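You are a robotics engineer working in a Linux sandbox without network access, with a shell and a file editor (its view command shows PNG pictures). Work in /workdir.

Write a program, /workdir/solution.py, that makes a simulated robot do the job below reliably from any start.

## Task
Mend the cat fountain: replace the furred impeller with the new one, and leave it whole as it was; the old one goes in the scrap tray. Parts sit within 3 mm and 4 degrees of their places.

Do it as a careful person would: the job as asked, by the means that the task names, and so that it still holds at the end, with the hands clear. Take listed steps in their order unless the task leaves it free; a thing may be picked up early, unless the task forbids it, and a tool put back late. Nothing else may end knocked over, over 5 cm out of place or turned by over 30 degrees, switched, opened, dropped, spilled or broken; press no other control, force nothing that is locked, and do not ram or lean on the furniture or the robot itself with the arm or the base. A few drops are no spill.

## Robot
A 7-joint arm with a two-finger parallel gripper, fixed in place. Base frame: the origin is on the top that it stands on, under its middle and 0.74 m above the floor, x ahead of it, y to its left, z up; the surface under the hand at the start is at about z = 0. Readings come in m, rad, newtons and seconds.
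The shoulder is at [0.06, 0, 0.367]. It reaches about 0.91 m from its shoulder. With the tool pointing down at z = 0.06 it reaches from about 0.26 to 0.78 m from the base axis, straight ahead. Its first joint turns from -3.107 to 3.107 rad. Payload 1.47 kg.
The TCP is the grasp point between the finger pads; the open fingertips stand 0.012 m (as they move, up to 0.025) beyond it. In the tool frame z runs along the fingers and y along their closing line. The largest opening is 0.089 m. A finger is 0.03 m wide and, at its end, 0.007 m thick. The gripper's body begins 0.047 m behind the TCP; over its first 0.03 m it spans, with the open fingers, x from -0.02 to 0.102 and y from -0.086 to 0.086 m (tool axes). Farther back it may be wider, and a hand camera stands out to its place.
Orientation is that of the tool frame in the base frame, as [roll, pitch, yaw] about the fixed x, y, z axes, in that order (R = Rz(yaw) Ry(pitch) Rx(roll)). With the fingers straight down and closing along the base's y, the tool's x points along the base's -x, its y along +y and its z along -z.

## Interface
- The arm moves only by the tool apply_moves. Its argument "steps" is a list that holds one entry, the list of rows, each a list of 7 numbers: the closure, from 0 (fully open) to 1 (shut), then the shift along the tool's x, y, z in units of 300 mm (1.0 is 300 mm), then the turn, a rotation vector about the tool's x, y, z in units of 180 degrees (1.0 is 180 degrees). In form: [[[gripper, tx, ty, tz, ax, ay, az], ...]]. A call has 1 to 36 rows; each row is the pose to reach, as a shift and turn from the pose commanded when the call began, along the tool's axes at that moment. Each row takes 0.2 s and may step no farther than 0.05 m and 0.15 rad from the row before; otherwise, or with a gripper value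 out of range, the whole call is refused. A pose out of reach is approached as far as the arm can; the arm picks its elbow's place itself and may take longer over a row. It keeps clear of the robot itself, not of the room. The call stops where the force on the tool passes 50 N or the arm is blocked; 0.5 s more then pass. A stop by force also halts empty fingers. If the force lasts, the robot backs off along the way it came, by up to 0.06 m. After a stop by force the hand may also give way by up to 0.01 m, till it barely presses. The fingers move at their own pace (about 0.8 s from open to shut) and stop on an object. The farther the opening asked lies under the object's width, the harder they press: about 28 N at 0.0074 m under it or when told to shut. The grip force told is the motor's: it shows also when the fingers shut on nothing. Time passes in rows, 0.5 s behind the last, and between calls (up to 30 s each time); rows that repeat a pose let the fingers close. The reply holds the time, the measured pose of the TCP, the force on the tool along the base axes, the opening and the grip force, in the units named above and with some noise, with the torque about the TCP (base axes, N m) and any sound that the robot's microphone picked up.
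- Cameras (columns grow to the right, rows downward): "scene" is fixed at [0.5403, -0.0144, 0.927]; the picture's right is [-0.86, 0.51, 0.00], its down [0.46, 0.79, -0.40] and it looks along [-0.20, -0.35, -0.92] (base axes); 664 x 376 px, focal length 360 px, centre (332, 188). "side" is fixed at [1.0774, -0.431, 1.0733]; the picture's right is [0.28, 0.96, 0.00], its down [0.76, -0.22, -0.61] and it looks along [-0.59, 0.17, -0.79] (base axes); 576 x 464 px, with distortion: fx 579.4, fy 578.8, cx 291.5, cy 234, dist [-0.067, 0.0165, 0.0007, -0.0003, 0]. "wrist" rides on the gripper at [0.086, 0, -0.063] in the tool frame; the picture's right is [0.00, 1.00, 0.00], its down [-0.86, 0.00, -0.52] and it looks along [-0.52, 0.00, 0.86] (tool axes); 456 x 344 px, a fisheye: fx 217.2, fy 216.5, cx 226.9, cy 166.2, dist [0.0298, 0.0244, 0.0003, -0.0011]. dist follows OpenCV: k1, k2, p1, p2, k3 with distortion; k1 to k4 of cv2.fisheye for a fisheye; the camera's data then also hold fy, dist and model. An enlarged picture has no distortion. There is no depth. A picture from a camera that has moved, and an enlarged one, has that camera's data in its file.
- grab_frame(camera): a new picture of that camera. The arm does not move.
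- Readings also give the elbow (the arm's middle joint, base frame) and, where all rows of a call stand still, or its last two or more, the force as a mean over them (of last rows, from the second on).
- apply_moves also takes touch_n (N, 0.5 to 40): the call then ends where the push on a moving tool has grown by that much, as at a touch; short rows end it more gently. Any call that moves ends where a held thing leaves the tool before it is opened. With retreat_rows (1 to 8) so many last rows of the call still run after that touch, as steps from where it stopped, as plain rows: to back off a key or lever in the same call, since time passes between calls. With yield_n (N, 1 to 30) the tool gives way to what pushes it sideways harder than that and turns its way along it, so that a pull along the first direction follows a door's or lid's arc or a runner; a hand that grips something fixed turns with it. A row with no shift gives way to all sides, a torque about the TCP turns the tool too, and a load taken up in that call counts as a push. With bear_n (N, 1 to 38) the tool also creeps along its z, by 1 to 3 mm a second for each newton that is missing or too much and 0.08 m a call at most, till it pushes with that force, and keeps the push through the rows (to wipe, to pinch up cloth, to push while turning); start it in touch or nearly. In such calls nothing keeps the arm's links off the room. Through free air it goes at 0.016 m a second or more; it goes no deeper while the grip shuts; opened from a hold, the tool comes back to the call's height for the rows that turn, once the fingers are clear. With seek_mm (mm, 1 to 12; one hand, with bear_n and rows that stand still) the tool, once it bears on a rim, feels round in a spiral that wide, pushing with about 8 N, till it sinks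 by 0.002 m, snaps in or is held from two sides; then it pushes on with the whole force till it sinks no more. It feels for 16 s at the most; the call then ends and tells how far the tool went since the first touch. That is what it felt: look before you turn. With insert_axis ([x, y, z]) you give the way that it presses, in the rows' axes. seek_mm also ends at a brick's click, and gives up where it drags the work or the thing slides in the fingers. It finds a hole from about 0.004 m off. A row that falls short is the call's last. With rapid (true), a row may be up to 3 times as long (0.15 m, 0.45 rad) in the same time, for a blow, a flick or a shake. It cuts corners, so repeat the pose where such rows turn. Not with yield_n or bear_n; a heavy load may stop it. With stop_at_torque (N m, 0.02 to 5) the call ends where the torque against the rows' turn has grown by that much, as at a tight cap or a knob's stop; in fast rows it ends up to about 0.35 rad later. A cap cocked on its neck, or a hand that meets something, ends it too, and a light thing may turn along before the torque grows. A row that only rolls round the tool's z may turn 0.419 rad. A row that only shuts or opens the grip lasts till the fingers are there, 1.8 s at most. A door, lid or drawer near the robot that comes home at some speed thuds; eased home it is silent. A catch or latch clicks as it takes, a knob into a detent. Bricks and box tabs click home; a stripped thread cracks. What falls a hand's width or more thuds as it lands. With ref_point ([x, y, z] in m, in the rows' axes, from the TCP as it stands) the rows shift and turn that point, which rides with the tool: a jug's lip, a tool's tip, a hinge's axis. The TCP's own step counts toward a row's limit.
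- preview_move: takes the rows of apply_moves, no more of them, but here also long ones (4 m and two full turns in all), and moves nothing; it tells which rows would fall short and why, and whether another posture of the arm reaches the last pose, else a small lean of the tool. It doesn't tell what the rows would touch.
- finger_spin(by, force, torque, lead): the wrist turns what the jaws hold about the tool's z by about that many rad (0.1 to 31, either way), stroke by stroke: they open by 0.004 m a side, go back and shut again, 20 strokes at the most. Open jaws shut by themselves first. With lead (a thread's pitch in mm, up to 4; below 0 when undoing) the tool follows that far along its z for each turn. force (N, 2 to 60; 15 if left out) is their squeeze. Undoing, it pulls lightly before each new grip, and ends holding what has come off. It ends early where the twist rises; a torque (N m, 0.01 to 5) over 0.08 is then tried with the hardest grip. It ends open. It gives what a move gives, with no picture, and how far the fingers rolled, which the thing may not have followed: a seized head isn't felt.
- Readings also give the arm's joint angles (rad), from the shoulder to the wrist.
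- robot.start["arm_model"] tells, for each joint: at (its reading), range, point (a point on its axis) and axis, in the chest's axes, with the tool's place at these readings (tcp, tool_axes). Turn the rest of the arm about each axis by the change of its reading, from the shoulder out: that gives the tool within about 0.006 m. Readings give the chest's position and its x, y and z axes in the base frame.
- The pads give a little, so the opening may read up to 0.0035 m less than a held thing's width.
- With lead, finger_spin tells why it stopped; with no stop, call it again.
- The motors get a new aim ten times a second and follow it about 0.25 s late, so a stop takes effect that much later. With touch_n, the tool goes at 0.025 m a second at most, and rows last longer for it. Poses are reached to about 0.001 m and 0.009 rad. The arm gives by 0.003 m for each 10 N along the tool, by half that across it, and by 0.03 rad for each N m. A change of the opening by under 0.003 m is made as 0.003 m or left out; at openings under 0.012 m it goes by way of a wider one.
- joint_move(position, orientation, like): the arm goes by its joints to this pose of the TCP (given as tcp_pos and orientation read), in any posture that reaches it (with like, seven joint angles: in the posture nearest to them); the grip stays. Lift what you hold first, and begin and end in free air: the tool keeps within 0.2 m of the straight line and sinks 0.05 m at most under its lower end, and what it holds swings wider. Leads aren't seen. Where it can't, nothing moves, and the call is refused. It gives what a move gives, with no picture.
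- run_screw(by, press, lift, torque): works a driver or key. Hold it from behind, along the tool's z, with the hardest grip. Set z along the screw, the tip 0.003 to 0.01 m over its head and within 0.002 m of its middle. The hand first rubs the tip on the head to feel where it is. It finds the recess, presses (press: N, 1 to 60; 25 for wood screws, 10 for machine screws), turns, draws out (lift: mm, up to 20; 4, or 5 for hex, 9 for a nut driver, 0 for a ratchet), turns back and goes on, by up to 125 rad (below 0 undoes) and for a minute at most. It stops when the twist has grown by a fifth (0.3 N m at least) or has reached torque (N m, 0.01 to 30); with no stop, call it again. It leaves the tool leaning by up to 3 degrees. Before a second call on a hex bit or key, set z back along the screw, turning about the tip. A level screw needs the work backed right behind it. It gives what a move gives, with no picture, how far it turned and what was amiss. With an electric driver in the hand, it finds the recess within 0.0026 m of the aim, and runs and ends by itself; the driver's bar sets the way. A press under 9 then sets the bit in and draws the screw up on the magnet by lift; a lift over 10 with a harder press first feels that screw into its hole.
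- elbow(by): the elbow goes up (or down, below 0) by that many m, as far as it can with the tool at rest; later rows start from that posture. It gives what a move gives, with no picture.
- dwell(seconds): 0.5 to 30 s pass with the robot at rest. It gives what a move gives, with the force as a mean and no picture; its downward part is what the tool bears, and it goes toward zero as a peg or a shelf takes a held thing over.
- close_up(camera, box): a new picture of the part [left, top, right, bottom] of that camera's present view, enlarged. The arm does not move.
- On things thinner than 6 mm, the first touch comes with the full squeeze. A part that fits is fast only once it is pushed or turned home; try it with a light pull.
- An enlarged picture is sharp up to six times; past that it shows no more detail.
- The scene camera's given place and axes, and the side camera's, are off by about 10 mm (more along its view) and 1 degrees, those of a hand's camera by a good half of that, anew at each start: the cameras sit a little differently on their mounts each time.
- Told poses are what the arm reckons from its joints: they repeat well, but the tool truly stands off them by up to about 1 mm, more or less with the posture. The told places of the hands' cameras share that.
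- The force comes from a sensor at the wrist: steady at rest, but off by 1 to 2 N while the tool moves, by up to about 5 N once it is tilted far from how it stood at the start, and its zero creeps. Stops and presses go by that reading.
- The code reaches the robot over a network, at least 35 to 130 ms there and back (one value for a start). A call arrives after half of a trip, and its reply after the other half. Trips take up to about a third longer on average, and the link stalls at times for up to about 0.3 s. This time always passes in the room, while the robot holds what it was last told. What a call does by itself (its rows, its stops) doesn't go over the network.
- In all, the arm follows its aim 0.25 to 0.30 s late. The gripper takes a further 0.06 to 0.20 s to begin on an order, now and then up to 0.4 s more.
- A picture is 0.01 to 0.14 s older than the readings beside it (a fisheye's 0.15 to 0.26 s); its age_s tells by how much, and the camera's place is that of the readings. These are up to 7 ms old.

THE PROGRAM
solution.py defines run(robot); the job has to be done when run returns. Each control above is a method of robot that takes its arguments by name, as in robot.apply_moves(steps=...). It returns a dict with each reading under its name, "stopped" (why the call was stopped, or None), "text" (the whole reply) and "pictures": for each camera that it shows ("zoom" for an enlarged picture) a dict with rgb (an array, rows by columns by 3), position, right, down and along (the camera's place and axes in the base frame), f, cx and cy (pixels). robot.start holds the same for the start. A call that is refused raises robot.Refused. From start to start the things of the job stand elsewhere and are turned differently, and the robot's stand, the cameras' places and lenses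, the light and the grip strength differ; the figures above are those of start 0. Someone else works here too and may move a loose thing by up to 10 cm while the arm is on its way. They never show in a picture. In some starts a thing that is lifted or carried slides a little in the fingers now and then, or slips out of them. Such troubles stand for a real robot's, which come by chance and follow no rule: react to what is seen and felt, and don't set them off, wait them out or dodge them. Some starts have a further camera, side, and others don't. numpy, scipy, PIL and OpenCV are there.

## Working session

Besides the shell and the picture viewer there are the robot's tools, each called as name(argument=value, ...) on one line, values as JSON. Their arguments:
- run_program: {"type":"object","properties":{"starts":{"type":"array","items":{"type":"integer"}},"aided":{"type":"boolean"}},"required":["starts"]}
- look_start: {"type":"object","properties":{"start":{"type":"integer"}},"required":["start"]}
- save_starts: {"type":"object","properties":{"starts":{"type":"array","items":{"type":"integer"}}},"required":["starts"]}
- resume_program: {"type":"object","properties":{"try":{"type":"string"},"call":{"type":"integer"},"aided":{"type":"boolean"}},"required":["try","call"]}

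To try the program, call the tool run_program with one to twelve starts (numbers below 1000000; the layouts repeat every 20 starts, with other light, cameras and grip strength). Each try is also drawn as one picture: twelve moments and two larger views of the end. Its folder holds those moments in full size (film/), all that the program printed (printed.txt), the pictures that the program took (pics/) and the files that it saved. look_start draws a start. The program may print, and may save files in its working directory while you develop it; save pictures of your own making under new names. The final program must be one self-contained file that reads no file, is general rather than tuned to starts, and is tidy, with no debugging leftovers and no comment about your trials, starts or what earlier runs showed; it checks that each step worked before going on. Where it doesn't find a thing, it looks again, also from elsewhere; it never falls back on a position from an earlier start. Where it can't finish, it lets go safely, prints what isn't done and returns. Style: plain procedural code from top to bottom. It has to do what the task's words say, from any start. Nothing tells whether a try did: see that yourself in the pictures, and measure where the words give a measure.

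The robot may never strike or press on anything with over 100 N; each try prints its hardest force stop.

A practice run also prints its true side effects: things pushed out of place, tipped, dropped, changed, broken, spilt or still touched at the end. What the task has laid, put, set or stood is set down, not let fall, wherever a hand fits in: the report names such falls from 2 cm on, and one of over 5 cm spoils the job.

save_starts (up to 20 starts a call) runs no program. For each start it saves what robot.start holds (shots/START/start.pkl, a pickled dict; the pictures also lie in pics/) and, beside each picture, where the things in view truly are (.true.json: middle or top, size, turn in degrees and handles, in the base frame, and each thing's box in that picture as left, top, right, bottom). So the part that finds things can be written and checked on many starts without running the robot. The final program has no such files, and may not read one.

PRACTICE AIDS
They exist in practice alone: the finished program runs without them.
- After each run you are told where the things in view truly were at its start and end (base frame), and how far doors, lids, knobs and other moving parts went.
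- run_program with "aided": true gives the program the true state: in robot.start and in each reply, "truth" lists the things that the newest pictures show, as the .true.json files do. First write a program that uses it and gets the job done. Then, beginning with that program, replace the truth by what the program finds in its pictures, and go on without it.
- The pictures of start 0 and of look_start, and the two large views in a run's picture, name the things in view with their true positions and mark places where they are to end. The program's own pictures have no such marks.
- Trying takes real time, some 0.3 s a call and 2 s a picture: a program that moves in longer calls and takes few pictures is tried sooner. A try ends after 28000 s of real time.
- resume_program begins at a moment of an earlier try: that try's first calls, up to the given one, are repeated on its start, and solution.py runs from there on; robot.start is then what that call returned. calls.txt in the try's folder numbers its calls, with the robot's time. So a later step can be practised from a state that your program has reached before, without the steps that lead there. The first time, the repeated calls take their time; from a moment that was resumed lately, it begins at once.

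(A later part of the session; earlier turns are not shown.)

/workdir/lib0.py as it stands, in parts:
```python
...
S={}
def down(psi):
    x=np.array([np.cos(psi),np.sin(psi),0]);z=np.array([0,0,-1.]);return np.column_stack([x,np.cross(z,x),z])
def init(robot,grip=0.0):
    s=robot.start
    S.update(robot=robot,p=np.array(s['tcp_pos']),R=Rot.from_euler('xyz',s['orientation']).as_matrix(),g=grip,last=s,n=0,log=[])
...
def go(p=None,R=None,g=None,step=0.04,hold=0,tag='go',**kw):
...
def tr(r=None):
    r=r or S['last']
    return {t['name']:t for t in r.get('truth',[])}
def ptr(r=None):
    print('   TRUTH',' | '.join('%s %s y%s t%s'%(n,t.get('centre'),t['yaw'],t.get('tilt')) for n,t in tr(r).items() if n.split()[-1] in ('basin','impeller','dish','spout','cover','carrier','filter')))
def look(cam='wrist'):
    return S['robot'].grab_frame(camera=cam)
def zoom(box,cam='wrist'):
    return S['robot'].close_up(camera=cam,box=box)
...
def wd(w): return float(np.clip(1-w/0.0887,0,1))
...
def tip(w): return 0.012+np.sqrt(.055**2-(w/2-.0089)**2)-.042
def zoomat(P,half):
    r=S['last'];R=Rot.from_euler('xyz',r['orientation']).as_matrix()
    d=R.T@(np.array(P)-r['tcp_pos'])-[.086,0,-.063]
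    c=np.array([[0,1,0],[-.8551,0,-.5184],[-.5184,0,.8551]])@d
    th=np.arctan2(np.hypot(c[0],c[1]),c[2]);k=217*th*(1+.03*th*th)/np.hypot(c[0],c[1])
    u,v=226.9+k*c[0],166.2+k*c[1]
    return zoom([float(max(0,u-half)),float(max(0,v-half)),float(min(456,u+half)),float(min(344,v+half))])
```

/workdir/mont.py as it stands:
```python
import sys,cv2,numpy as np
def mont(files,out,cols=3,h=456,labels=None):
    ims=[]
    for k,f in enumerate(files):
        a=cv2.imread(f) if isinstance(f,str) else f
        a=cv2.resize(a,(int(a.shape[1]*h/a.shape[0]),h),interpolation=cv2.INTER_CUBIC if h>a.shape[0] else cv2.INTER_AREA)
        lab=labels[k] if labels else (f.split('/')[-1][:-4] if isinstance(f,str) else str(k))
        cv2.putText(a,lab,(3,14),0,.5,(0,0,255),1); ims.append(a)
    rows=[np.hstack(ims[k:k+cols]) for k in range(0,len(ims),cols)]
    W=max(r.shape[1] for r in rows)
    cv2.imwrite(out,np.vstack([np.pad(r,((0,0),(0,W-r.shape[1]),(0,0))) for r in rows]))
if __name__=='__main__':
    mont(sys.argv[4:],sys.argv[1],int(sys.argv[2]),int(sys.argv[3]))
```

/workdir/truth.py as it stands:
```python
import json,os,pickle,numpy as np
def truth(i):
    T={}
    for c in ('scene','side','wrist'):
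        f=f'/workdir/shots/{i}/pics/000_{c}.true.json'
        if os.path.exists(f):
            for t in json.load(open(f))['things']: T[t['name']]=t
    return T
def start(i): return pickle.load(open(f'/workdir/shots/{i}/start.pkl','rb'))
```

View /workdir/v1.png

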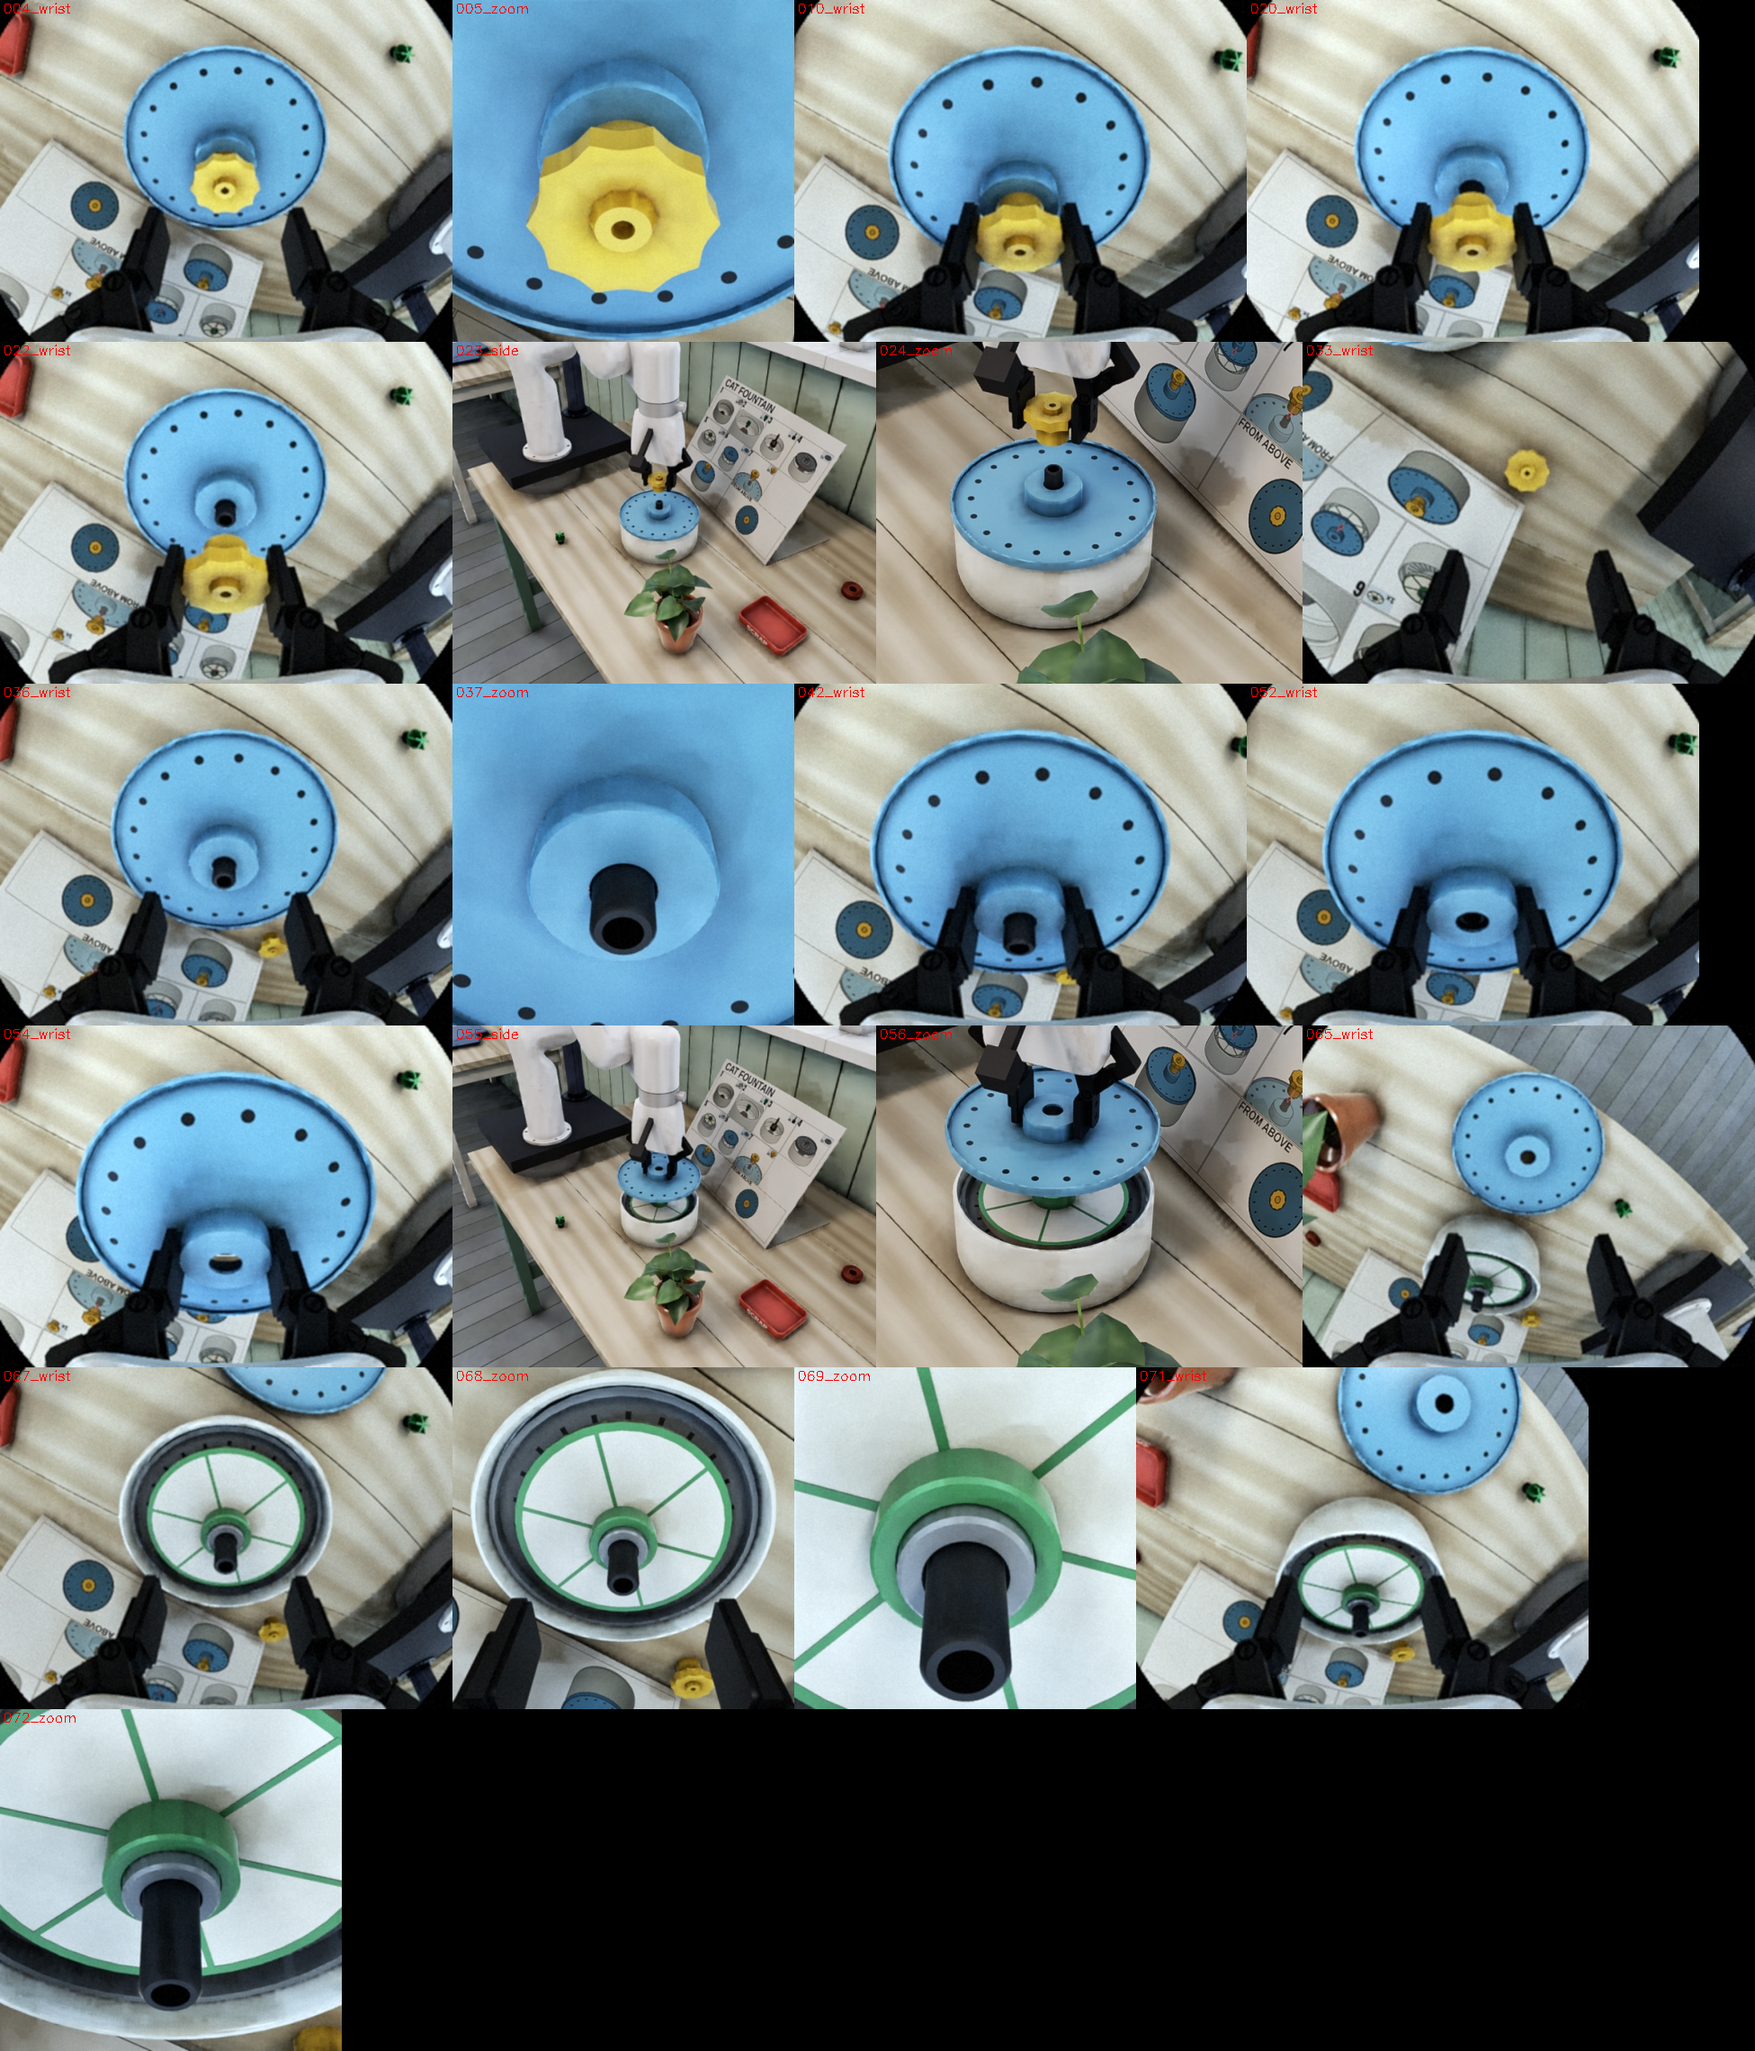

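```bash
cd /workdir; python3 - <<'E' >> lib0.py
from truth import *
print("S['M']=",start(0)['arm_model'])
E
cat > e.py <<'E'
def take(c,ztip,w,R,up,name):
    z=ztip+tip(w)
    go([c[0],c[1],z+0.05],R,g=wd(w+0.02),hold=2); look(); zoomat([c[0],c[1],ztip],50)
    go([c[0],c[1],z],hold=2,touch_n=6,tag='down'); 
    go(g=wd(w-0.012),tag='shut'); look()
    for dz in (.001,.003,.006,.012,.02):
        go([c[0],c[1],z+dz],hold=2,tag='lift %.3f'%dz)
    go([c[0],c[1],z+up],hold=2); r=look(); ptr(r); zoom([230,170,370,300],'side')
    return z
def put(x,y,z,zf,up,w):
    go([x,y,z+up]); go([x,y,z-zf+.006]); go([x,y,z-zf-.01],touch_n=3,tag='set'); go(g=wd(w+.02)); go([x,y,0.18]); ptr(look())
def run(robot):
    init(robot,wd(.07)); c=np.array([.428,.099])
    R=down(np.radians(-60)); 
    z=take(c,0.064,0.040,R,0.065,'filter'); put(.605,.1,z,.053,.065,.04); go([*c,.18])
    z=take(c,0.062,0.027,R,0.065,'carrier'); put(.275,0,z,.05,.065,.027); go([*c,.18])
    z=take(c,0.075,0.015,R,0.065,'cover'); put(.28,.17,z,.019,.065,.015); go([*c,.18])
    go([c[0],c[1],0.12],hold=2);ptr(look()); zoomat([c[0],c[1],.03],35)
    go([c[0]+.03,c[1]-.05,0.08],hold=2); zoomat([c[0],c[1],.03],35)
    for n,t in tr(look()).items(): print(t)
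E
cat lib0.py e.py > solution.py; tail -3 runs/004_start4/calls.txt
```

```text
59 64.6 s apply_moves
60 64.7 s grab_frame
61 64.8 s close_up
```

resume_program(try="004_start4", call=61, aided=true)

```text
start 4: the program ran to its end; ended at 138 s after 69 calls; force stops 0; side effects: none; picture: runs/005_start4/film.png
truly, at the start (base frame, m): fountain basin middle [0.428, 0.099, 0.036], turned 13.0 degrees; new impeller middle [0.307, -0.094, 0.014], turned -26.0 degrees; drinking dish middle [0.428, 0.099, 0.079], turned 13.0 degrees; flower spout middle [0.428, 0.099, 0.108], turned 13.0 degrees; scrap tray inside top [0.76, 0.12, 0.004], turned -180.0 degrees; cat fountain leaflet middle [0.447, 0.36, 0.133], turned -9.0 degrees
truly, at the end (base frame, m): fountain basin middle [0.428, 0.099, 0.036], turned 13.0 degrees; new impeller middle [0.307, -0.094, 0.014], turned -26.0 degrees; filter carrier middle [0.274, 0.0, 0.015], turned 13.0 degrees; carbon filter middle [0.604, 0.1, 0.011], turned 13.0 degrees; drinking dish middle [0.46, -0.095, 0.013], turned 13.0 degrees; flower spout middle [0.25, 0.249, 0.016], turned 13.0 degrees; furred impeller middle [0.428, 0.099, 0.028], turned 13.0 degrees; scrap tray inside top [0.76, 0.12, 0.004], turned -180.0 degrees; jade cutting middle [0.68, -0.06, 0.094], turned -162.0 degrees; cat fountain leaflet middle [0.447, 0.36, 0.133], turned -9.0 degrees; scrap tray middle [0.76, 0.12, 0.011], turned 0.0 degrees; cedar ring middle [0.8, 0.32, 0.008], turned 89.0 degrees
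.011] y13.0 t0 | drinking dish [0.46, -0.095, 0.013] y13.0 t0 | flower spout [0.25, 0.249, 0.016] y13.0 t0 | pump cover [0.28, 0.17, 0.045] y13.0 t0 | furred impeller [0.428, 0.099, 0.028] y13.0 t0
go 134.1 p [0.4296, 0.098, 0.1797] F [-0.5, -0.3, 0.1] T [0.05, -0.09, 0.01] w 0.0356 0.0 
go 135.6 p [0.4279, 0.0984, 0.1195] F [0.03, -0.04, -0.07] T [0.04, -0.02, 0.01] w 0.0356 0.1 
   TRUTH fountain basin [0.428, 0.099, 0.036] y13.0 t0 | new impeller [0.307, -0.094, 0.014] y-26.0 t0 | filter carrier [0.274, 0.0, 0.015] y13.0 t0 | carbon filter [0.604, 0.1, 0.011] y13.0 t0 | drinking dish [0.46, -0.095, 0.013] y13.0 t0 | flower spout [0.25, 0.249, 0.016] y13.0 t0 | pump cover [0.28, 0.17, 0.045] y13.0 t0 | furred impeller [0.428, 0.099, 0.028] y13.0 t0
go 137.3 p [0.4578, 0.048, 0.0792] F [-0.35, 0.12, -0.07] T [-0.06, -0.06, 0.01] w 0.0356 0.1 
{'name': 'fountain basin', 'centre': [0.428, 0.099, 0.036], 'size': [0.176, 0.176, 0.072], 'yaw': 13.0, 'tilt': 0, 'foot_top_z': [0.0, 0.072]}
{'name': 'new impeller', 'centre': [0.307, -0.094, 0.014], 'size': [0.022, 0.022, 0.027], 'yaw': -26.0, 'tilt': 0, 'foot_top_z': [0.0, 0.027]}
{'name': 'filter carrier', 'centre': [0.274, 0.0, 0.015], 'size': [0.162, 0.162, 0.03], 'yaw': 13.0, 'tilt': 0, 'foot_top_z': [0.0, 0.03]}
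{'name': 'carbon filter', 'centre': [0.604, 0.1, 0.011], 'size': [0.132, 0.132, 0.022], 'yaw': 13.0, 'tilt': 0, 'foot_top_z': [0.0, 0.022]}
{'name': 'drinking dish', 'centre': [0.46, -0.095, 0.013], 'size': [0.18, 0.18, 0.026], 'yaw': 13.0, 'tilt': 0, 'foot_top_z': [0.0, 0.026]}
{'name': 'flower spout', 'centre': [0.25, 0.249, 0.016], 'size': [0.047, 0.047, 0.031], 'yaw': 13.0, 'tilt': 0, 'foot_top_z': [0.0, 0.031]}
{'name': 'furred impeller', 'centre': [0.428, 0.099, 0.028], 'size': [0.022, 0.022, 0.027], 'yaw': 13.0, 'tilt': 0, 'foot_top_z': [0.014, 0.041]}
{'name': 'scrap tray inside', 'top': [0.76, 0.12, 0.004], 'size': [0.1, 0.07], 'yaw': -180.0}
{'name': 'jade cutting', 'centre': [0.68, -0.06, 0.094], 'size': [0.125, 0.128, 0.189], 'yaw': -162.0, 'tilt': 0, 'foot_top_z': [0.0, 0.189]}
{'name': 'cat fountain leaflet', 'centre': [0.447, 0.36, 0.133], 'size': [0.42, 0.193, 0.265], 'yaw': -9.0, 'tilt': 0, 'foot_top_z': [0.0, 0.265]}
{'name': 'scrap tray', 'centre': [0.76, 0.12, 0.011], 'size': [0.11, 0.08, 0.022], 'yaw': 0.0, 'tilt': 0, 'foot_top_z': [0.0, 0.022]}
{'name': 'cedar ring', 'centre': [0.8, 0.32, 0.008], 'size': [0.042, 0.042, 0.015], 'yaw': 89.0, 'tilt': 0, 'foot_top_z': [0.0, 0.015]}
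```

```bash
cd /workdir; grep -v "^{" runs/005_start4/printed.txt | grep -v TRUTH | cut -c1-150 | grep -v "^go"; cd runs/005_start4/pics; ls *.png | tr '\n' ' '; python3 /workdir/mont.py /workdir/v1.png 5 300 $(ls *.png | grep -v ^000)
```

```text
down 69.8 p [0.4278, 0.0992, 0.0877] F [-0.38, 0.18, 0.42] T [-0.03, -0.06, 0.01] w 0.06 0.0 
shut 71.2 p [0.4278, 0.0992, 0.0878] F [-0.42, 0.11, 0.69] T [0.01, -0.12, 0.01] w 0.0388 27.6 
lift 0.001 72.6 p [0.4277, 0.0992, 0.0885] F [-0.45, -0.06, 0.18] T [0.01, -0.07, 0.01] w 0.0388 27.8 
lift 0.003 73.9 p [0.4276, 0.099, 0.0906] F [-0.52, 0.14, 0.03] T [-0.03, -0.07, 0.01] w 0.0388 27.8 
lift 0.006 75.1 p [0.428, 0.0993, 0.0934] F [-0.42, 0.51, -0.28] T [-0.08, -0.08, 0.0] w 0.0388 28.3 
lift 0.012 76.4 p [0.428, 0.099, 0.0998] F [-0.37, -0.04, -0.34] T [0.0, -0.02, 0.01] w 0.0388 27.6 
lift 0.020 77.7 p [0.4277, 0.0989, 0.108] F [-0.49, 0.33, 0.1] T [-0.08, -0.05, 0.0] w 0.0388 27.4 
set 83.8 p [0.6057, 0.1001, 0.0349] F [-1.0, 0.2, 0.7] T [-0.05, -0.16, -0.01] w 0.0388 27.5 stopped in row 1: the force on the tool changed by as muc
down 93.3 p [0.4271, 0.0989, 0.0875] F [-0.43, 0.28, 0.25] T [-0.06, -0.08, 0.01] w 0.0468 0.0 
shut 94.6 p [0.4272, 0.0989, 0.0876] F [-0.29, 0.23, 0.48] T [0.02, 0.03, 0.01] w 0.0272 28.2 
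lift 0.001 96.0 p [0.4272, 0.0989, 0.0876] F [-0.04, 0.26, 0.65] T [-0.14, -0.05, 0.0] w 0.0272 28.4 
lift 0.003 97.2 p [0.4272, 0.099, 0.0897] F [-0.1, 0.32, -0.39] T [0.0, -0.14, 0.0] w 0.0272 27.7 
lift 0.006 98.5 p [0.4273, 0.099, 0.0925] F [-0.39, 0.33, -0.42] T [-0.05, -0.1, 0.0] w 0.0272 27.6 
lift 0.012 99.8 p [0.4272, 0.0989, 0.0986] F [-0.67, 0.31, -0.74] T [-0.05, -0.13, 0.0] w 0.0272 28.0 
lift 0.020 101.0 p [0.4273, 0.099, 0.1064] F [-0.53, 0.14, -0.63] T [-0.02, -0.1, 0.01] w 0.0272 27.8 
set 107.0 p [0.2742, 0.0003, 0.0368] F [-0.6, 0.2, -0.4] T [-0.02, -0.09, 0.01] w 0.0272 28.0 stopped in row 1: the force on the tool changed by as mu
down 116.2 p [0.4278, 0.0987, 0.1002] F [-0.67, -0.24, 0.43] T [0.03, -0.11, 0.01] w 0.0356 0.0 
shut 117.5 p [0.428, 0.0988, 0.1003] F [-0.49, 0.0, 0.63] T [0.03, -0.17, 0.0] w 0.016 28.0 
lift 0.001 118.8 p [0.428, 0.0988, 0.1003] F [0.52, 0.29, -2.14] T [0.02, -0.19, 0.0] w 0.016 28.4 
lift 0.003 120.1 p [0.428, 0.0987, 0.1032] F [-0.87, 0.23, 0.21] T [-0.04, -0.09, 0.01] w 0.016 28.0  heard: pop
lift 0.006 121.4 p [0.4279, 0.0988, 0.1064] F [-0.45, -0.02, -0.01] T [0.01, -0.07, 0.0] w 0.016 27.6 
lift 0.012 122.7 p [0.4276, 0.0988, 0.1124] F [-0.8, 0.17, 0.04] T [-0.03, -0.12, 0.01] w 0.016 27.4 
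lift 0.020 123.9 p [0.4279, 0.0985, 0.1201] F [-0.71, 0.14, 0.06] T [-0.03, -0.1, 0.01] w 0.016 28.0 
set 129.8 p [0.2799, 0.1702, 0.081] F [-1.6, -0.2, 3.3] T [-0.09, -0.07, 0.0] w 0.016 27.8 stopped in row 1: the force on the tool changed by as much 
073_zoom.png 076_wrist.png 077_zoom.png 080_wrist.png 089_wrist.png 090_zoom.png 097_wrist.png 101_wrist.png 102_zoom.png 105_wrist.png 114_wrist.png 115_zoom.png 122_wrist.png 126_wrist.png 127_zoom.png 130_wrist.png 138_wrist.png 139_zoom.png 146_wrist.png 150_wrist.png 151_zoom.png 153_zoom.png 154_wrist.png 
```

View /workdir/v1.png

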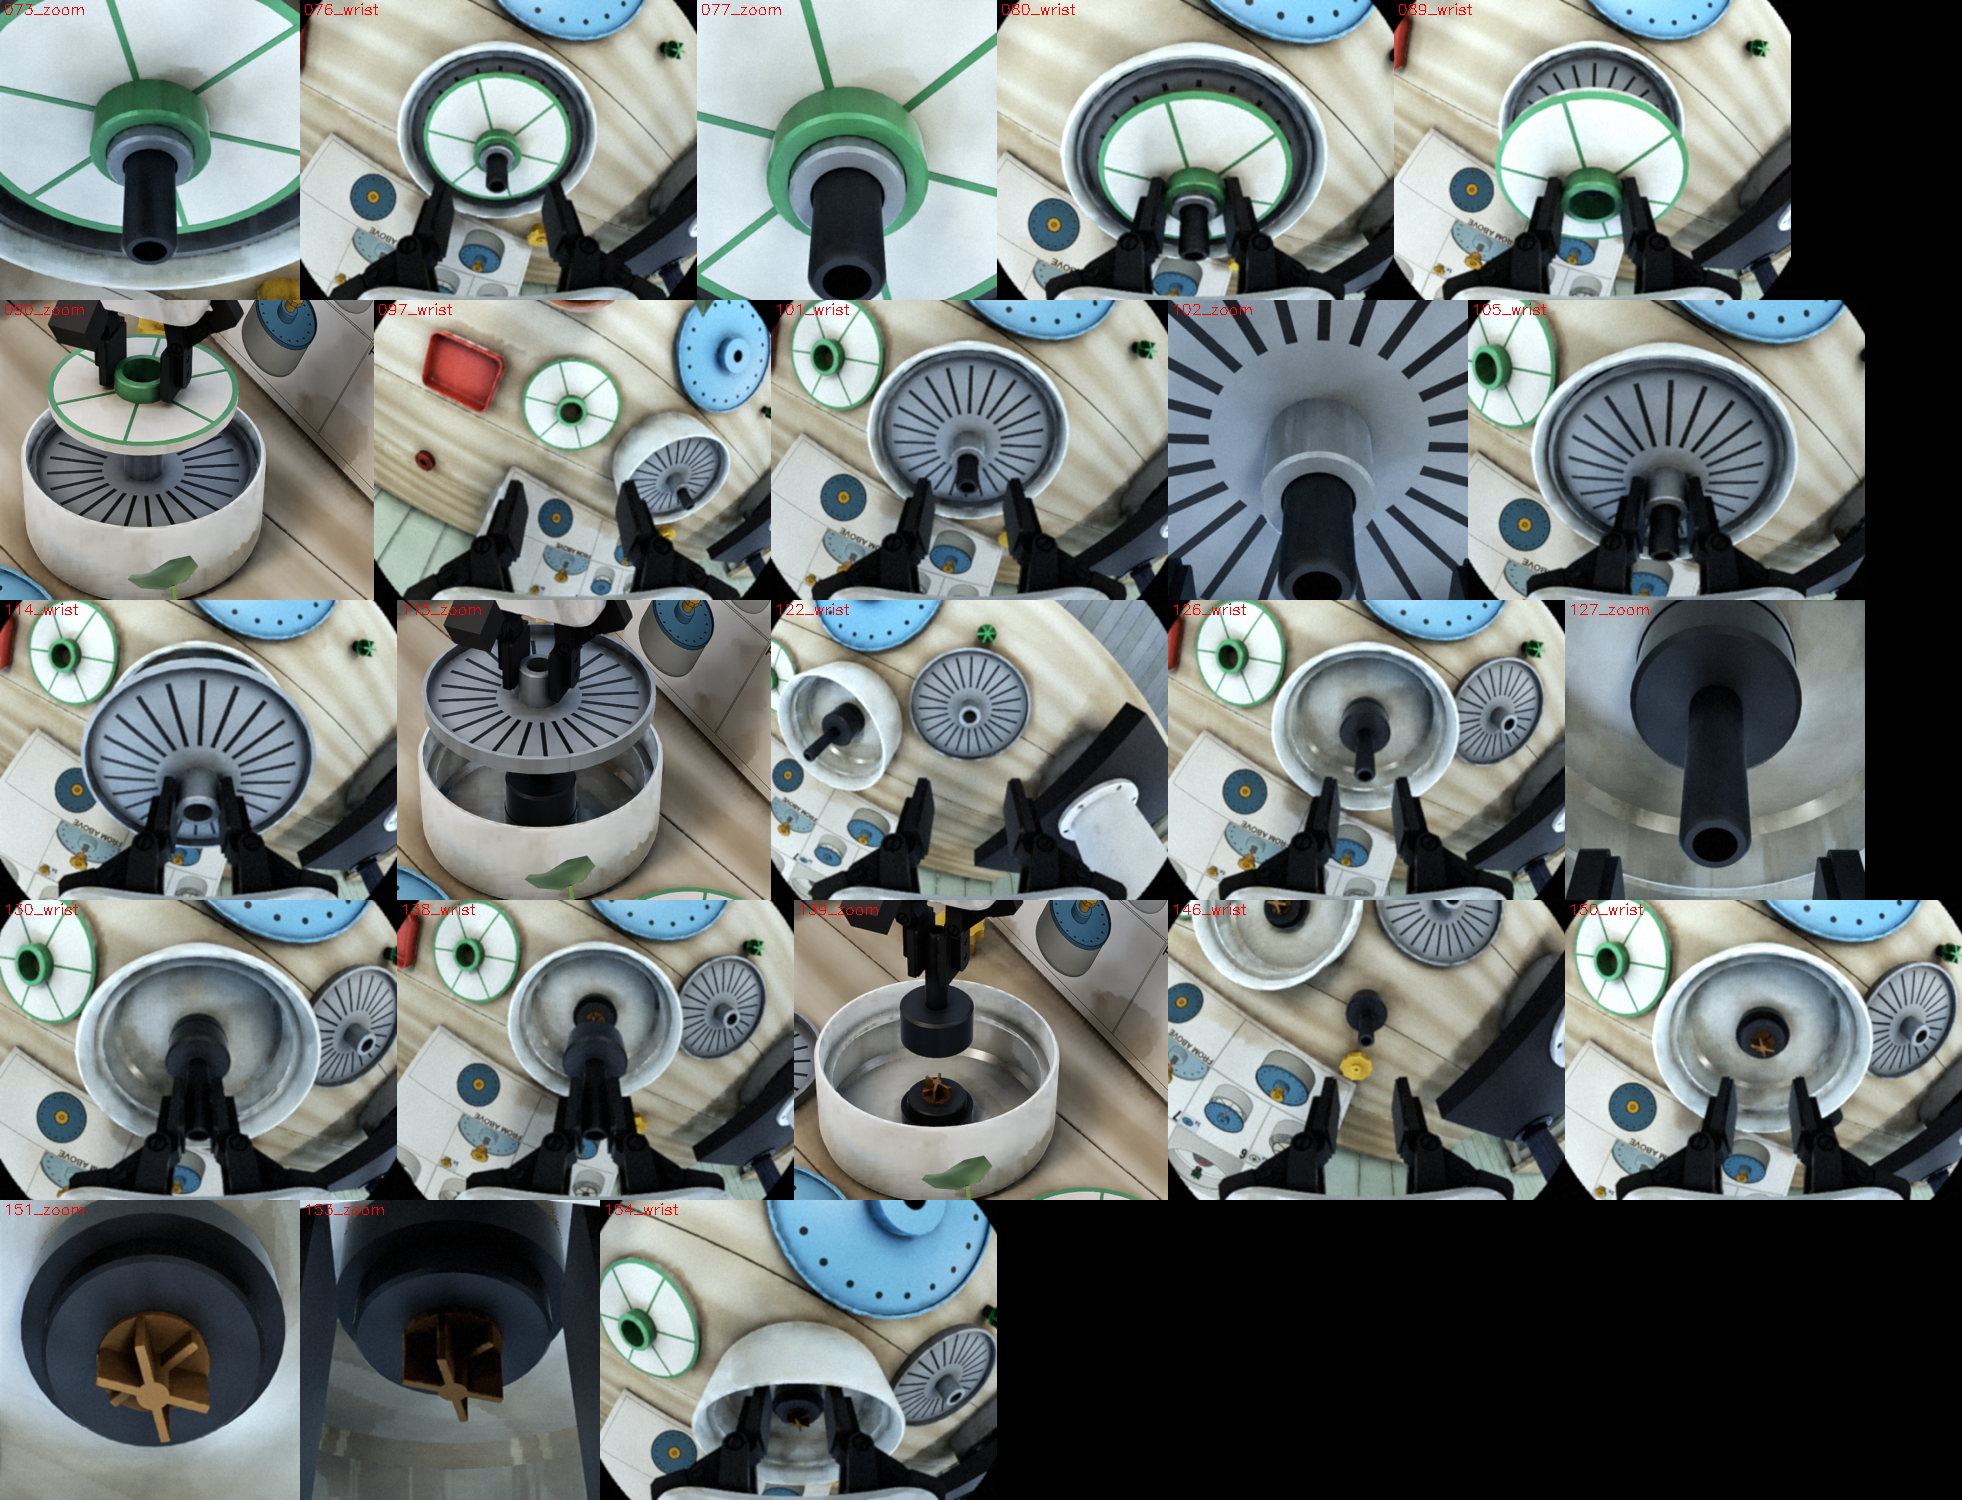

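```bash
cd /workdir; tail -2 runs/005_start4/calls.txt; cat > e.py <<'E'
def grab(c,ztip,w,R,up):
    z=ztip+tip(w)
    go([c[0],c[1],z+0.05],R,g=wd(w+0.02),hold=2)
    go([c[0],c[1],z],hold=2,touch_n=6,tag='down'); 
    go(g=wd(w-0.012),tag='shut')
    return z
def seat(c,z,zs,w,name,extra=(0,-.001,-.002,-.003)):
    go([c[0],c[1],z+zs+.006],hold=2,tag='over '+name); zoomat([c[0],c[1],z+zs-.03],60)
    go([c[0],c[1],z+.002],touch_n=4,tag='in '+name)
    for d in extra: go([c[0],c[1],z+d],hold=2,tag='press %.3f'%d)
    go([c[0],c[1],z]); go(g=wd(w+.02)); go([c[0],c[1],.18]); ptr(look())
def run(robot):
    init(robot,wd(.035)); c=np.array([.428,.099])
    go([.458,.049,.13])
    R=down(np.radians(13-60)); 
    z=grab(c,0.029,0.02,R,0); zoomat([*c,.035],50)
    for dz in (.001,.002,.004,.008,.014): go([*c,z+dz],hold=2,tag='lift %.3f'%dz)
    go([*c,.14],hold=2); ptr(look()); zoomat([*c,.025],30); zoomat([*c,.115],45)
    go([.74,.12,.14]); go([.74,.12,z-.005]); go([.74,.12,z-.02],touch_n=3,tag='set'); go(g=wd(.04)); go([.74,.12,.14]); ptr(look())
    go([.55,.05,.16]); n=[.307,-.094]
    go([*n,.16],down(np.radians(-26-60)))
    z2=grab(n,0.015,0.02,S['R'],0); go([*n,.14],hold=2); zoomat([*n,.115],45); go([*c,.14],R)
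    seat(c,z,.012,.02,'imp')
    R=down(np.radians(-60))
    for name,p,zt,zf,w,zs in (('cover',[.28,.17],.075,.019,.016,.022),('carrier',[.274,0],.062,.05,.027,.058),('filter',[.604,.1],.064,.053,.04,.055),('dish',[.46,-.095],.079,.066,.05,.042),('spout',[.25,.249],.101,.092,.047,.016)):
        go([*p,.18],R); z=grab(p,zt-zf,w,R,0)+zf; go([*p,.18]); go([*c,.18]); seat(c,z,zs,w,name,(0,-.001,-.002,-.003) if name in('cover','spout') else (0,-.001))
    for a in (-60,30,120):
        go([.5,-.05,.2],down(np.radians(a)),g=0,hold=2); robot.close_up(camera='side',box=[130,40,400,320])
E
cat lib0.py e.py > solution.py
```

```text
129 137.4 s close_up
130 137.5 s grab_frame
```

resume_program(try="005_start4", call=130, aided=true)

```text
start 4: the program ran to its end; ended at 310 s after 124 calls; force stops 0; side effects: none; picture: runs/006_start4/film.png
truly, at the start (base frame, m): fountain basin middle [0.428, 0.099, 0.036], turned 13.0 degrees; new impeller middle [0.307, -0.094, 0.014], turned -26.0 degrees; drinking dish middle [0.428, 0.099, 0.079], turned 13.0 degrees; flower spout middle [0.428, 0.099, 0.108], turned 13.0 degrees; scrap tray inside top [0.76, 0.12, 0.004], turned -180.0 degrees; cat fountain leaflet middle [0.447, 0.36, 0.133], turned -9.0 degrees
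truly, at the end (base frame, m): fountain basin middle [0.428, 0.099, 0.036], turned 13.0 degrees; new impeller middle [0.427, 0.099, 0.028], turned 13.0 degrees; filter carrier middle [0.428, 0.099, 0.065], turned 14.0 degrees; carbon filter middle [0.428, 0.098, 0.064], turned 13.0 degrees; drinking dish middle [0.428, 0.099, 0.079], turned 14.0 degrees; flower spout middle [0.428, 0.099, 0.108], turned 14.0 degrees; furred impeller middle [0.74, 0.121, 0.018], turned 13.0 degrees; scrap tray inside top [0.76, 0.12, 0.004], turned -180.0 degrees; jade cutting middle [0.68, -0.06, 0.094], turned -162.0 degrees; scrap tray middle [0.76, 0.12, 0.011], turned 0.0 degrees; cat fountain leaflet middle [0.447, 0.36, 0.133], turned -9.0 degrees
   TRUTH fountain basin [0.428, 0.099, 0.036] y13.0 t0 | new impeller [0.427, 0.099, 0.028] y13.0 t0 | filter carrier [0.428, 0.099, 0.065] y14.0 t0 | carbon filter [0.428, 0.098, 0.064] y13.0 t0 | drinking dish [0.428, 0.099, 0.079] y14.0 t0 | flower spout [0.25, 0.249, 0.016] y13.0 t0 | pump cover [0.428, 0.099, 0.065] y13.0 t0 | furred impeller [0.74, 0.121, 0.018] y13.0 t0
go 280.1 p [0.2498, 0.2482, 0.1812] F [-0.1, 0.1, 0.1] T [-0.01, -0.03, 0.02] w 0.07 0.1 
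go 281.8 p [0.2502, 0.2483, 0.083] F [-0.41, 0.21, -0.16] T [0.01, -0.11, 0.02] w 0.0672 0.0 
down 284.9 p [0.2498, 0.2486, 0.0334] F [-0.41, 0.1, 0.22] T [-0.01, -0.09, 0.02] w 0.0672 0.1 
shut 286.1 p [0.2498, 0.2486, 0.0336] F [-0.63, 0.02, 0.96] T [0.0, -0.08, 0.02] w 0.0464 27.6 
go 287.6 p [0.2503, 0.248, 0.1813] F [-0.4, 0.6, -0.3] T [-0.09, -0.07, 0.01] w 0.0464 27.4 
go 289.6 p [0.4284, 0.0979, 0.181] F [-0.8, 0.0, 0.1] T [0.0, -0.14, 0.02] w 0.0464 27.3 
over spout 290.9 p [0.4277, 0.0982, 0.147] F [0.07, 0.21, -0.62] T [-0.04, -0.06, 0.01] w 0.0464 27.4 
in spout 292.5 p [0.4284, 0.099, 0.1269] F [-0.6, -0.2, -0.1] T [0.03, -0.11, 0.01] w 0.0464 27.2 
press 0.000 293.7 p [0.4287, 0.0989, 0.1255] F [-0.68, -0.12, 1.85] T [-0.02, -0.05, 0.01] w 0.0464 27.1 
press -0.001 295.0 p [0.4288, 0.099, 0.1255] F [-1.38, -0.24, 5.26] T [-0.04, 0.04, 0.01] w 0.0464 27.1 
press -0.002 296.3 p [0.4288, 0.099, 0.1255] F [-1.51, -0.27, 5.77] T [-0.05, 0.02, 0.0] w 0.0464 27.5 
press -0.003 297.5 p [0.4288, 0.0989, 0.1255] F [-1.72, 0.78, 7.71] T [-0.03, 0.04, 0.0] w 0.0464 27.1 
go 298.4 p [0.4286, 0.0986, 0.1255] F [-0.3, 0.8, 3.1] T [0.0, -0.06, 0.0] w 0.0464 27.6 
go 299.7 p [0.4282, 0.0986, 0.1251] F [-0.42, 0.32, 1.27] T [-0.05, -0.12, 0.02] w 0.0668 0.1 
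go 300.8 p [0.428, 0.0984, 0.181] F [-0.5, 0.4, -0.1] T [-0.05, -0.09, 0.01] w 0.0668 0.0 
   TRUTH fountain basin [0.428, 0.099, 0.036] y13.0 t0 | new impeller [0.427, 0.099, 0.028] y13.0 t0 | filter carrier [0.428, 0.099, 0.065] y14.0 t0 | carbon filter [0.428, 0.098, 0.064] y13.0 t0 | drinking dish [0.428, 0.099, 0.079] y14.0 t0 | flower spout [0.428, 0.099, 0.108] y14.0 t0 | pump cover [0.428, 0.099, 0.065] y13.0 t0 | furred impeller [0.74, 0.121, 0.018] y13.0 t0
go 302.9 p [0.5005, -0.0504, 0.2009] F [-0.5, -0.48, 0.22] T [0.02, -0.11, 0.01] w 0.0888 0.0 
go 306.5 p [0.5009, -0.05, 0.2007] F [-0.48, 0.36, 0.25] T [-0.06, -0.08, 0.01] w 0.0888 0.1 
go 310.1 p [0.501, -0.0503, 0.201] F [-0.75, 0.35, 0.34] T [-0.03, -0.14, 0.01] w 0.0888 0.2
```

```bash
cd /workdir; grep -v TRUTH runs/006_start4/printed.txt | sed -E 's/ T \[[^]]*\]//' | cut -c1-125 | grep -v "^go" | head -48; grep -o "heard.*" runs/006_start4/printed.txt; cd runs/006_start4/pics; python3 /workdir/mont.py /workdir/v1.png 5 380 $(ls *zoom.png)
```

```text
down 143.1 p [0.4279, 0.0997, 0.0545] F [-0.66, -0.18, 0.21] w 0.0404 0.0 
shut 144.3 p [0.4279, 0.0997, 0.0545] F [-0.72, -0.18, 0.26] w 0.022 28.0 
lift 0.001 145.7 p [0.4278, 0.0996, 0.0554] F [-0.65, -0.12, 0.2] w 0.022 27.9 
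lift 0.002 147.0 p [0.4278, 0.0995, 0.0565] F [-0.44, 0.29, 0.36] w 0.022 27.5 
lift 0.004 148.3 p [0.4277, 0.0993, 0.0587] F [-0.62, 0.15, 0.15] w 0.022 27.4 
lift 0.008 149.5 p [0.4276, 0.0993, 0.0625] F [-0.58, -0.2, 0.31] w 0.022 28.4 
lift 0.014 150.8 p [0.428, 0.0994, 0.0684] F [-0.74, -0.05, 0.13] w 0.022 28.0 
set 157.5 p [0.7402, 0.121, 0.0446] F [-0.5, 0.1, 0.5] w 0.022 28.1 stopped in row 1: the force on the tool changed by as muc
down 169.0 p [0.307, -0.095, 0.0417] F [-0.54, -0.26, 0.04] w 0.0396 0.0 
shut 170.2 p [0.3071, -0.095, 0.0418] F [-0.76, -0.19, 0.49] w 0.022 27.8 
over imp 175.3 p [0.4274, 0.0985, 0.0726] F [-0.58, 0.07, -0.11] w 0.022 27.9 
in imp 176.8 p [0.4278, 0.0982, 0.057] F [-0.4, -0.2, 0.0] w 0.022 28.1 
press 0.000 178.1 p [0.4278, 0.0983, 0.0558] F [-1.32, 0.01, 3.27] w 0.022 27.5 
press -0.001 179.3 p [0.4279, 0.0983, 0.0558] F [-2.43, -0.17, 6.4] w 0.022 28.2 
press -0.002 180.6 p [0.428, 0.0983, 0.0558] F [-3.38, -0.42, 9.14] w 0.022 28.4 
press -0.003 181.9 p [0.4281, 0.0984, 0.0558] F [-4.33, -0.77, 12.09] w 0.022 27.8 
down 191.9 p [0.2794, 0.1689, 0.0823] F [-0.41, -0.05, 0.46] w 0.0356 0.0 
shut 193.4 p [0.2793, 0.1688, 0.0822] F [-0.37, -0.07, 0.56] w 0.016 27.8 
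over cover 200.4 p [0.4289, 0.0986, 0.1296] F [-0.53, 0.0, -0.12] w 0.016 27.8 
in cover 202.2 p [0.4279, 0.0984, 0.103] F [-0.7, -0.3, -0.3] w 0.016 27.9 
press 0.000 203.5 p [0.4284, 0.0984, 0.1025] F [-0.87, -0.23, 3.87] w 0.016 27.6 
press -0.001 204.7 p [0.4289, 0.0984, 0.1027] F [-2.13, -0.67, 6.05] w 0.016 27.7 
press -0.002 206.0 p [0.4291, 0.0981, 0.1027] F [-2.56, -0.01, 8.77] w 0.016 27.9 
press -0.003 207.4 p [0.4292, 0.0985, 0.1026] F [-3.28, -1.81, 11.34] w 0.016 27.7 
down 217.8 p [0.274, -0.0006, 0.0381] F [-0.62, 0.32, 0.13] w 0.0476 0.1 
shut 219.3 p [0.274, -0.0006, 0.0385] F [-0.65, -0.01, 0.73] w 0.0272 28.2 
over carrier 225.4 p [0.4278, 0.0982, 0.1518] F [-0.41, 0.19, -0.83] w 0.0272 27.7 
in carrier 228.6 p [0.4282, 0.098, 0.0899] F [-0.7, -0.2, -0.9] w 0.0272 28.0 
press 0.000 229.9 p [0.4283, 0.098, 0.0882] F [-0.47, 0.12, -0.12] w 0.0272 27.7 
press -0.001 231.2 p [0.4286, 0.098, 0.0882] F [-0.96, 0.22, 3.06] w 0.0272 28.2 
down 241.1 p [0.6042, 0.1, 0.0358] F [-0.68, 0.2, 0.24] w 0.0604 0.1 
shut 242.4 p [0.6042, 0.1001, 0.0359] F [-0.76, 0.18, 0.39] w 0.0388 26.3 
over filter 246.8 p [0.4278, 0.0984, 0.15] F [-0.27, -0.28, -0.85] w 0.0388 26.7 
in filter 249.9 p [0.4284, 0.0983, 0.0902] F [-0.7, 0.1, -0.2] w 0.0388 26.8 
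press 0.000 251.2 p [0.4279, 0.0983, 0.0887] F [-0.6, 0.16, -0.3] w 0.0388 26.6 
press -0.001 252.4 p [0.4281, 0.0983, 0.0886] F [-0.85, 0.1, 2.15] w 0.0388 26.8 
down 264.0 p [0.4602, -0.0959, 0.0367] F [-0.21, 0.12, 0.12] w 0.07 0.0 
shut 265.3 p [0.4602, -0.0959, 0.0367] F [-0.4, 0.1, 0.44] w 0.0484 27.7 
over dish 269.7 p [0.4284, 0.0984, 0.1506] F [-0.42, 0.23, -1.14] w 0.0484 27.9 
in dish 272.3 p [0.4279, 0.0981, 0.1043] F [-0.8, 0.0, -0.7] w 0.0484 27.9 
press 0.000 273.6 p [0.4282, 0.0987, 0.1026] F [-0.74, -0.17, -0.24] w 0.0484 28.5 
press -0.001 274.8 p [0.4284, 0.0988, 0.1025] F [-1.09, -0.24, 2.74] w 0.0484 27.8 
down 284.9 p [0.2498, 0.2486, 0.0334] F [-0.41, 0.1, 0.22] w 0.0672 0.1 
shut 286.1 p [0.2498, 0.2486, 0.0336] F [-0.63, 0.02, 0.96] w 0.0464 27.6 
over spout 290.9 p [0.4277, 0.0982, 0.147] F [0.07, 0.21, -0.62] w 0.0464 27.4 
in spout 292.5 p [0.4284, 0.099, 0.1269] F [-0.6, -0.2, -0.1] w 0.0464 27.2 
press 0.000 293.7 p [0.4287, 0.0989, 0.1255] F [-0.68, -0.12, 1.85] w 0.0464 27.1 
press -0.001 295.0 p [0.4288, 0.099, 0.1255] F [-1.38, -0.24, 5.26] w 0.0464 27.1 
```

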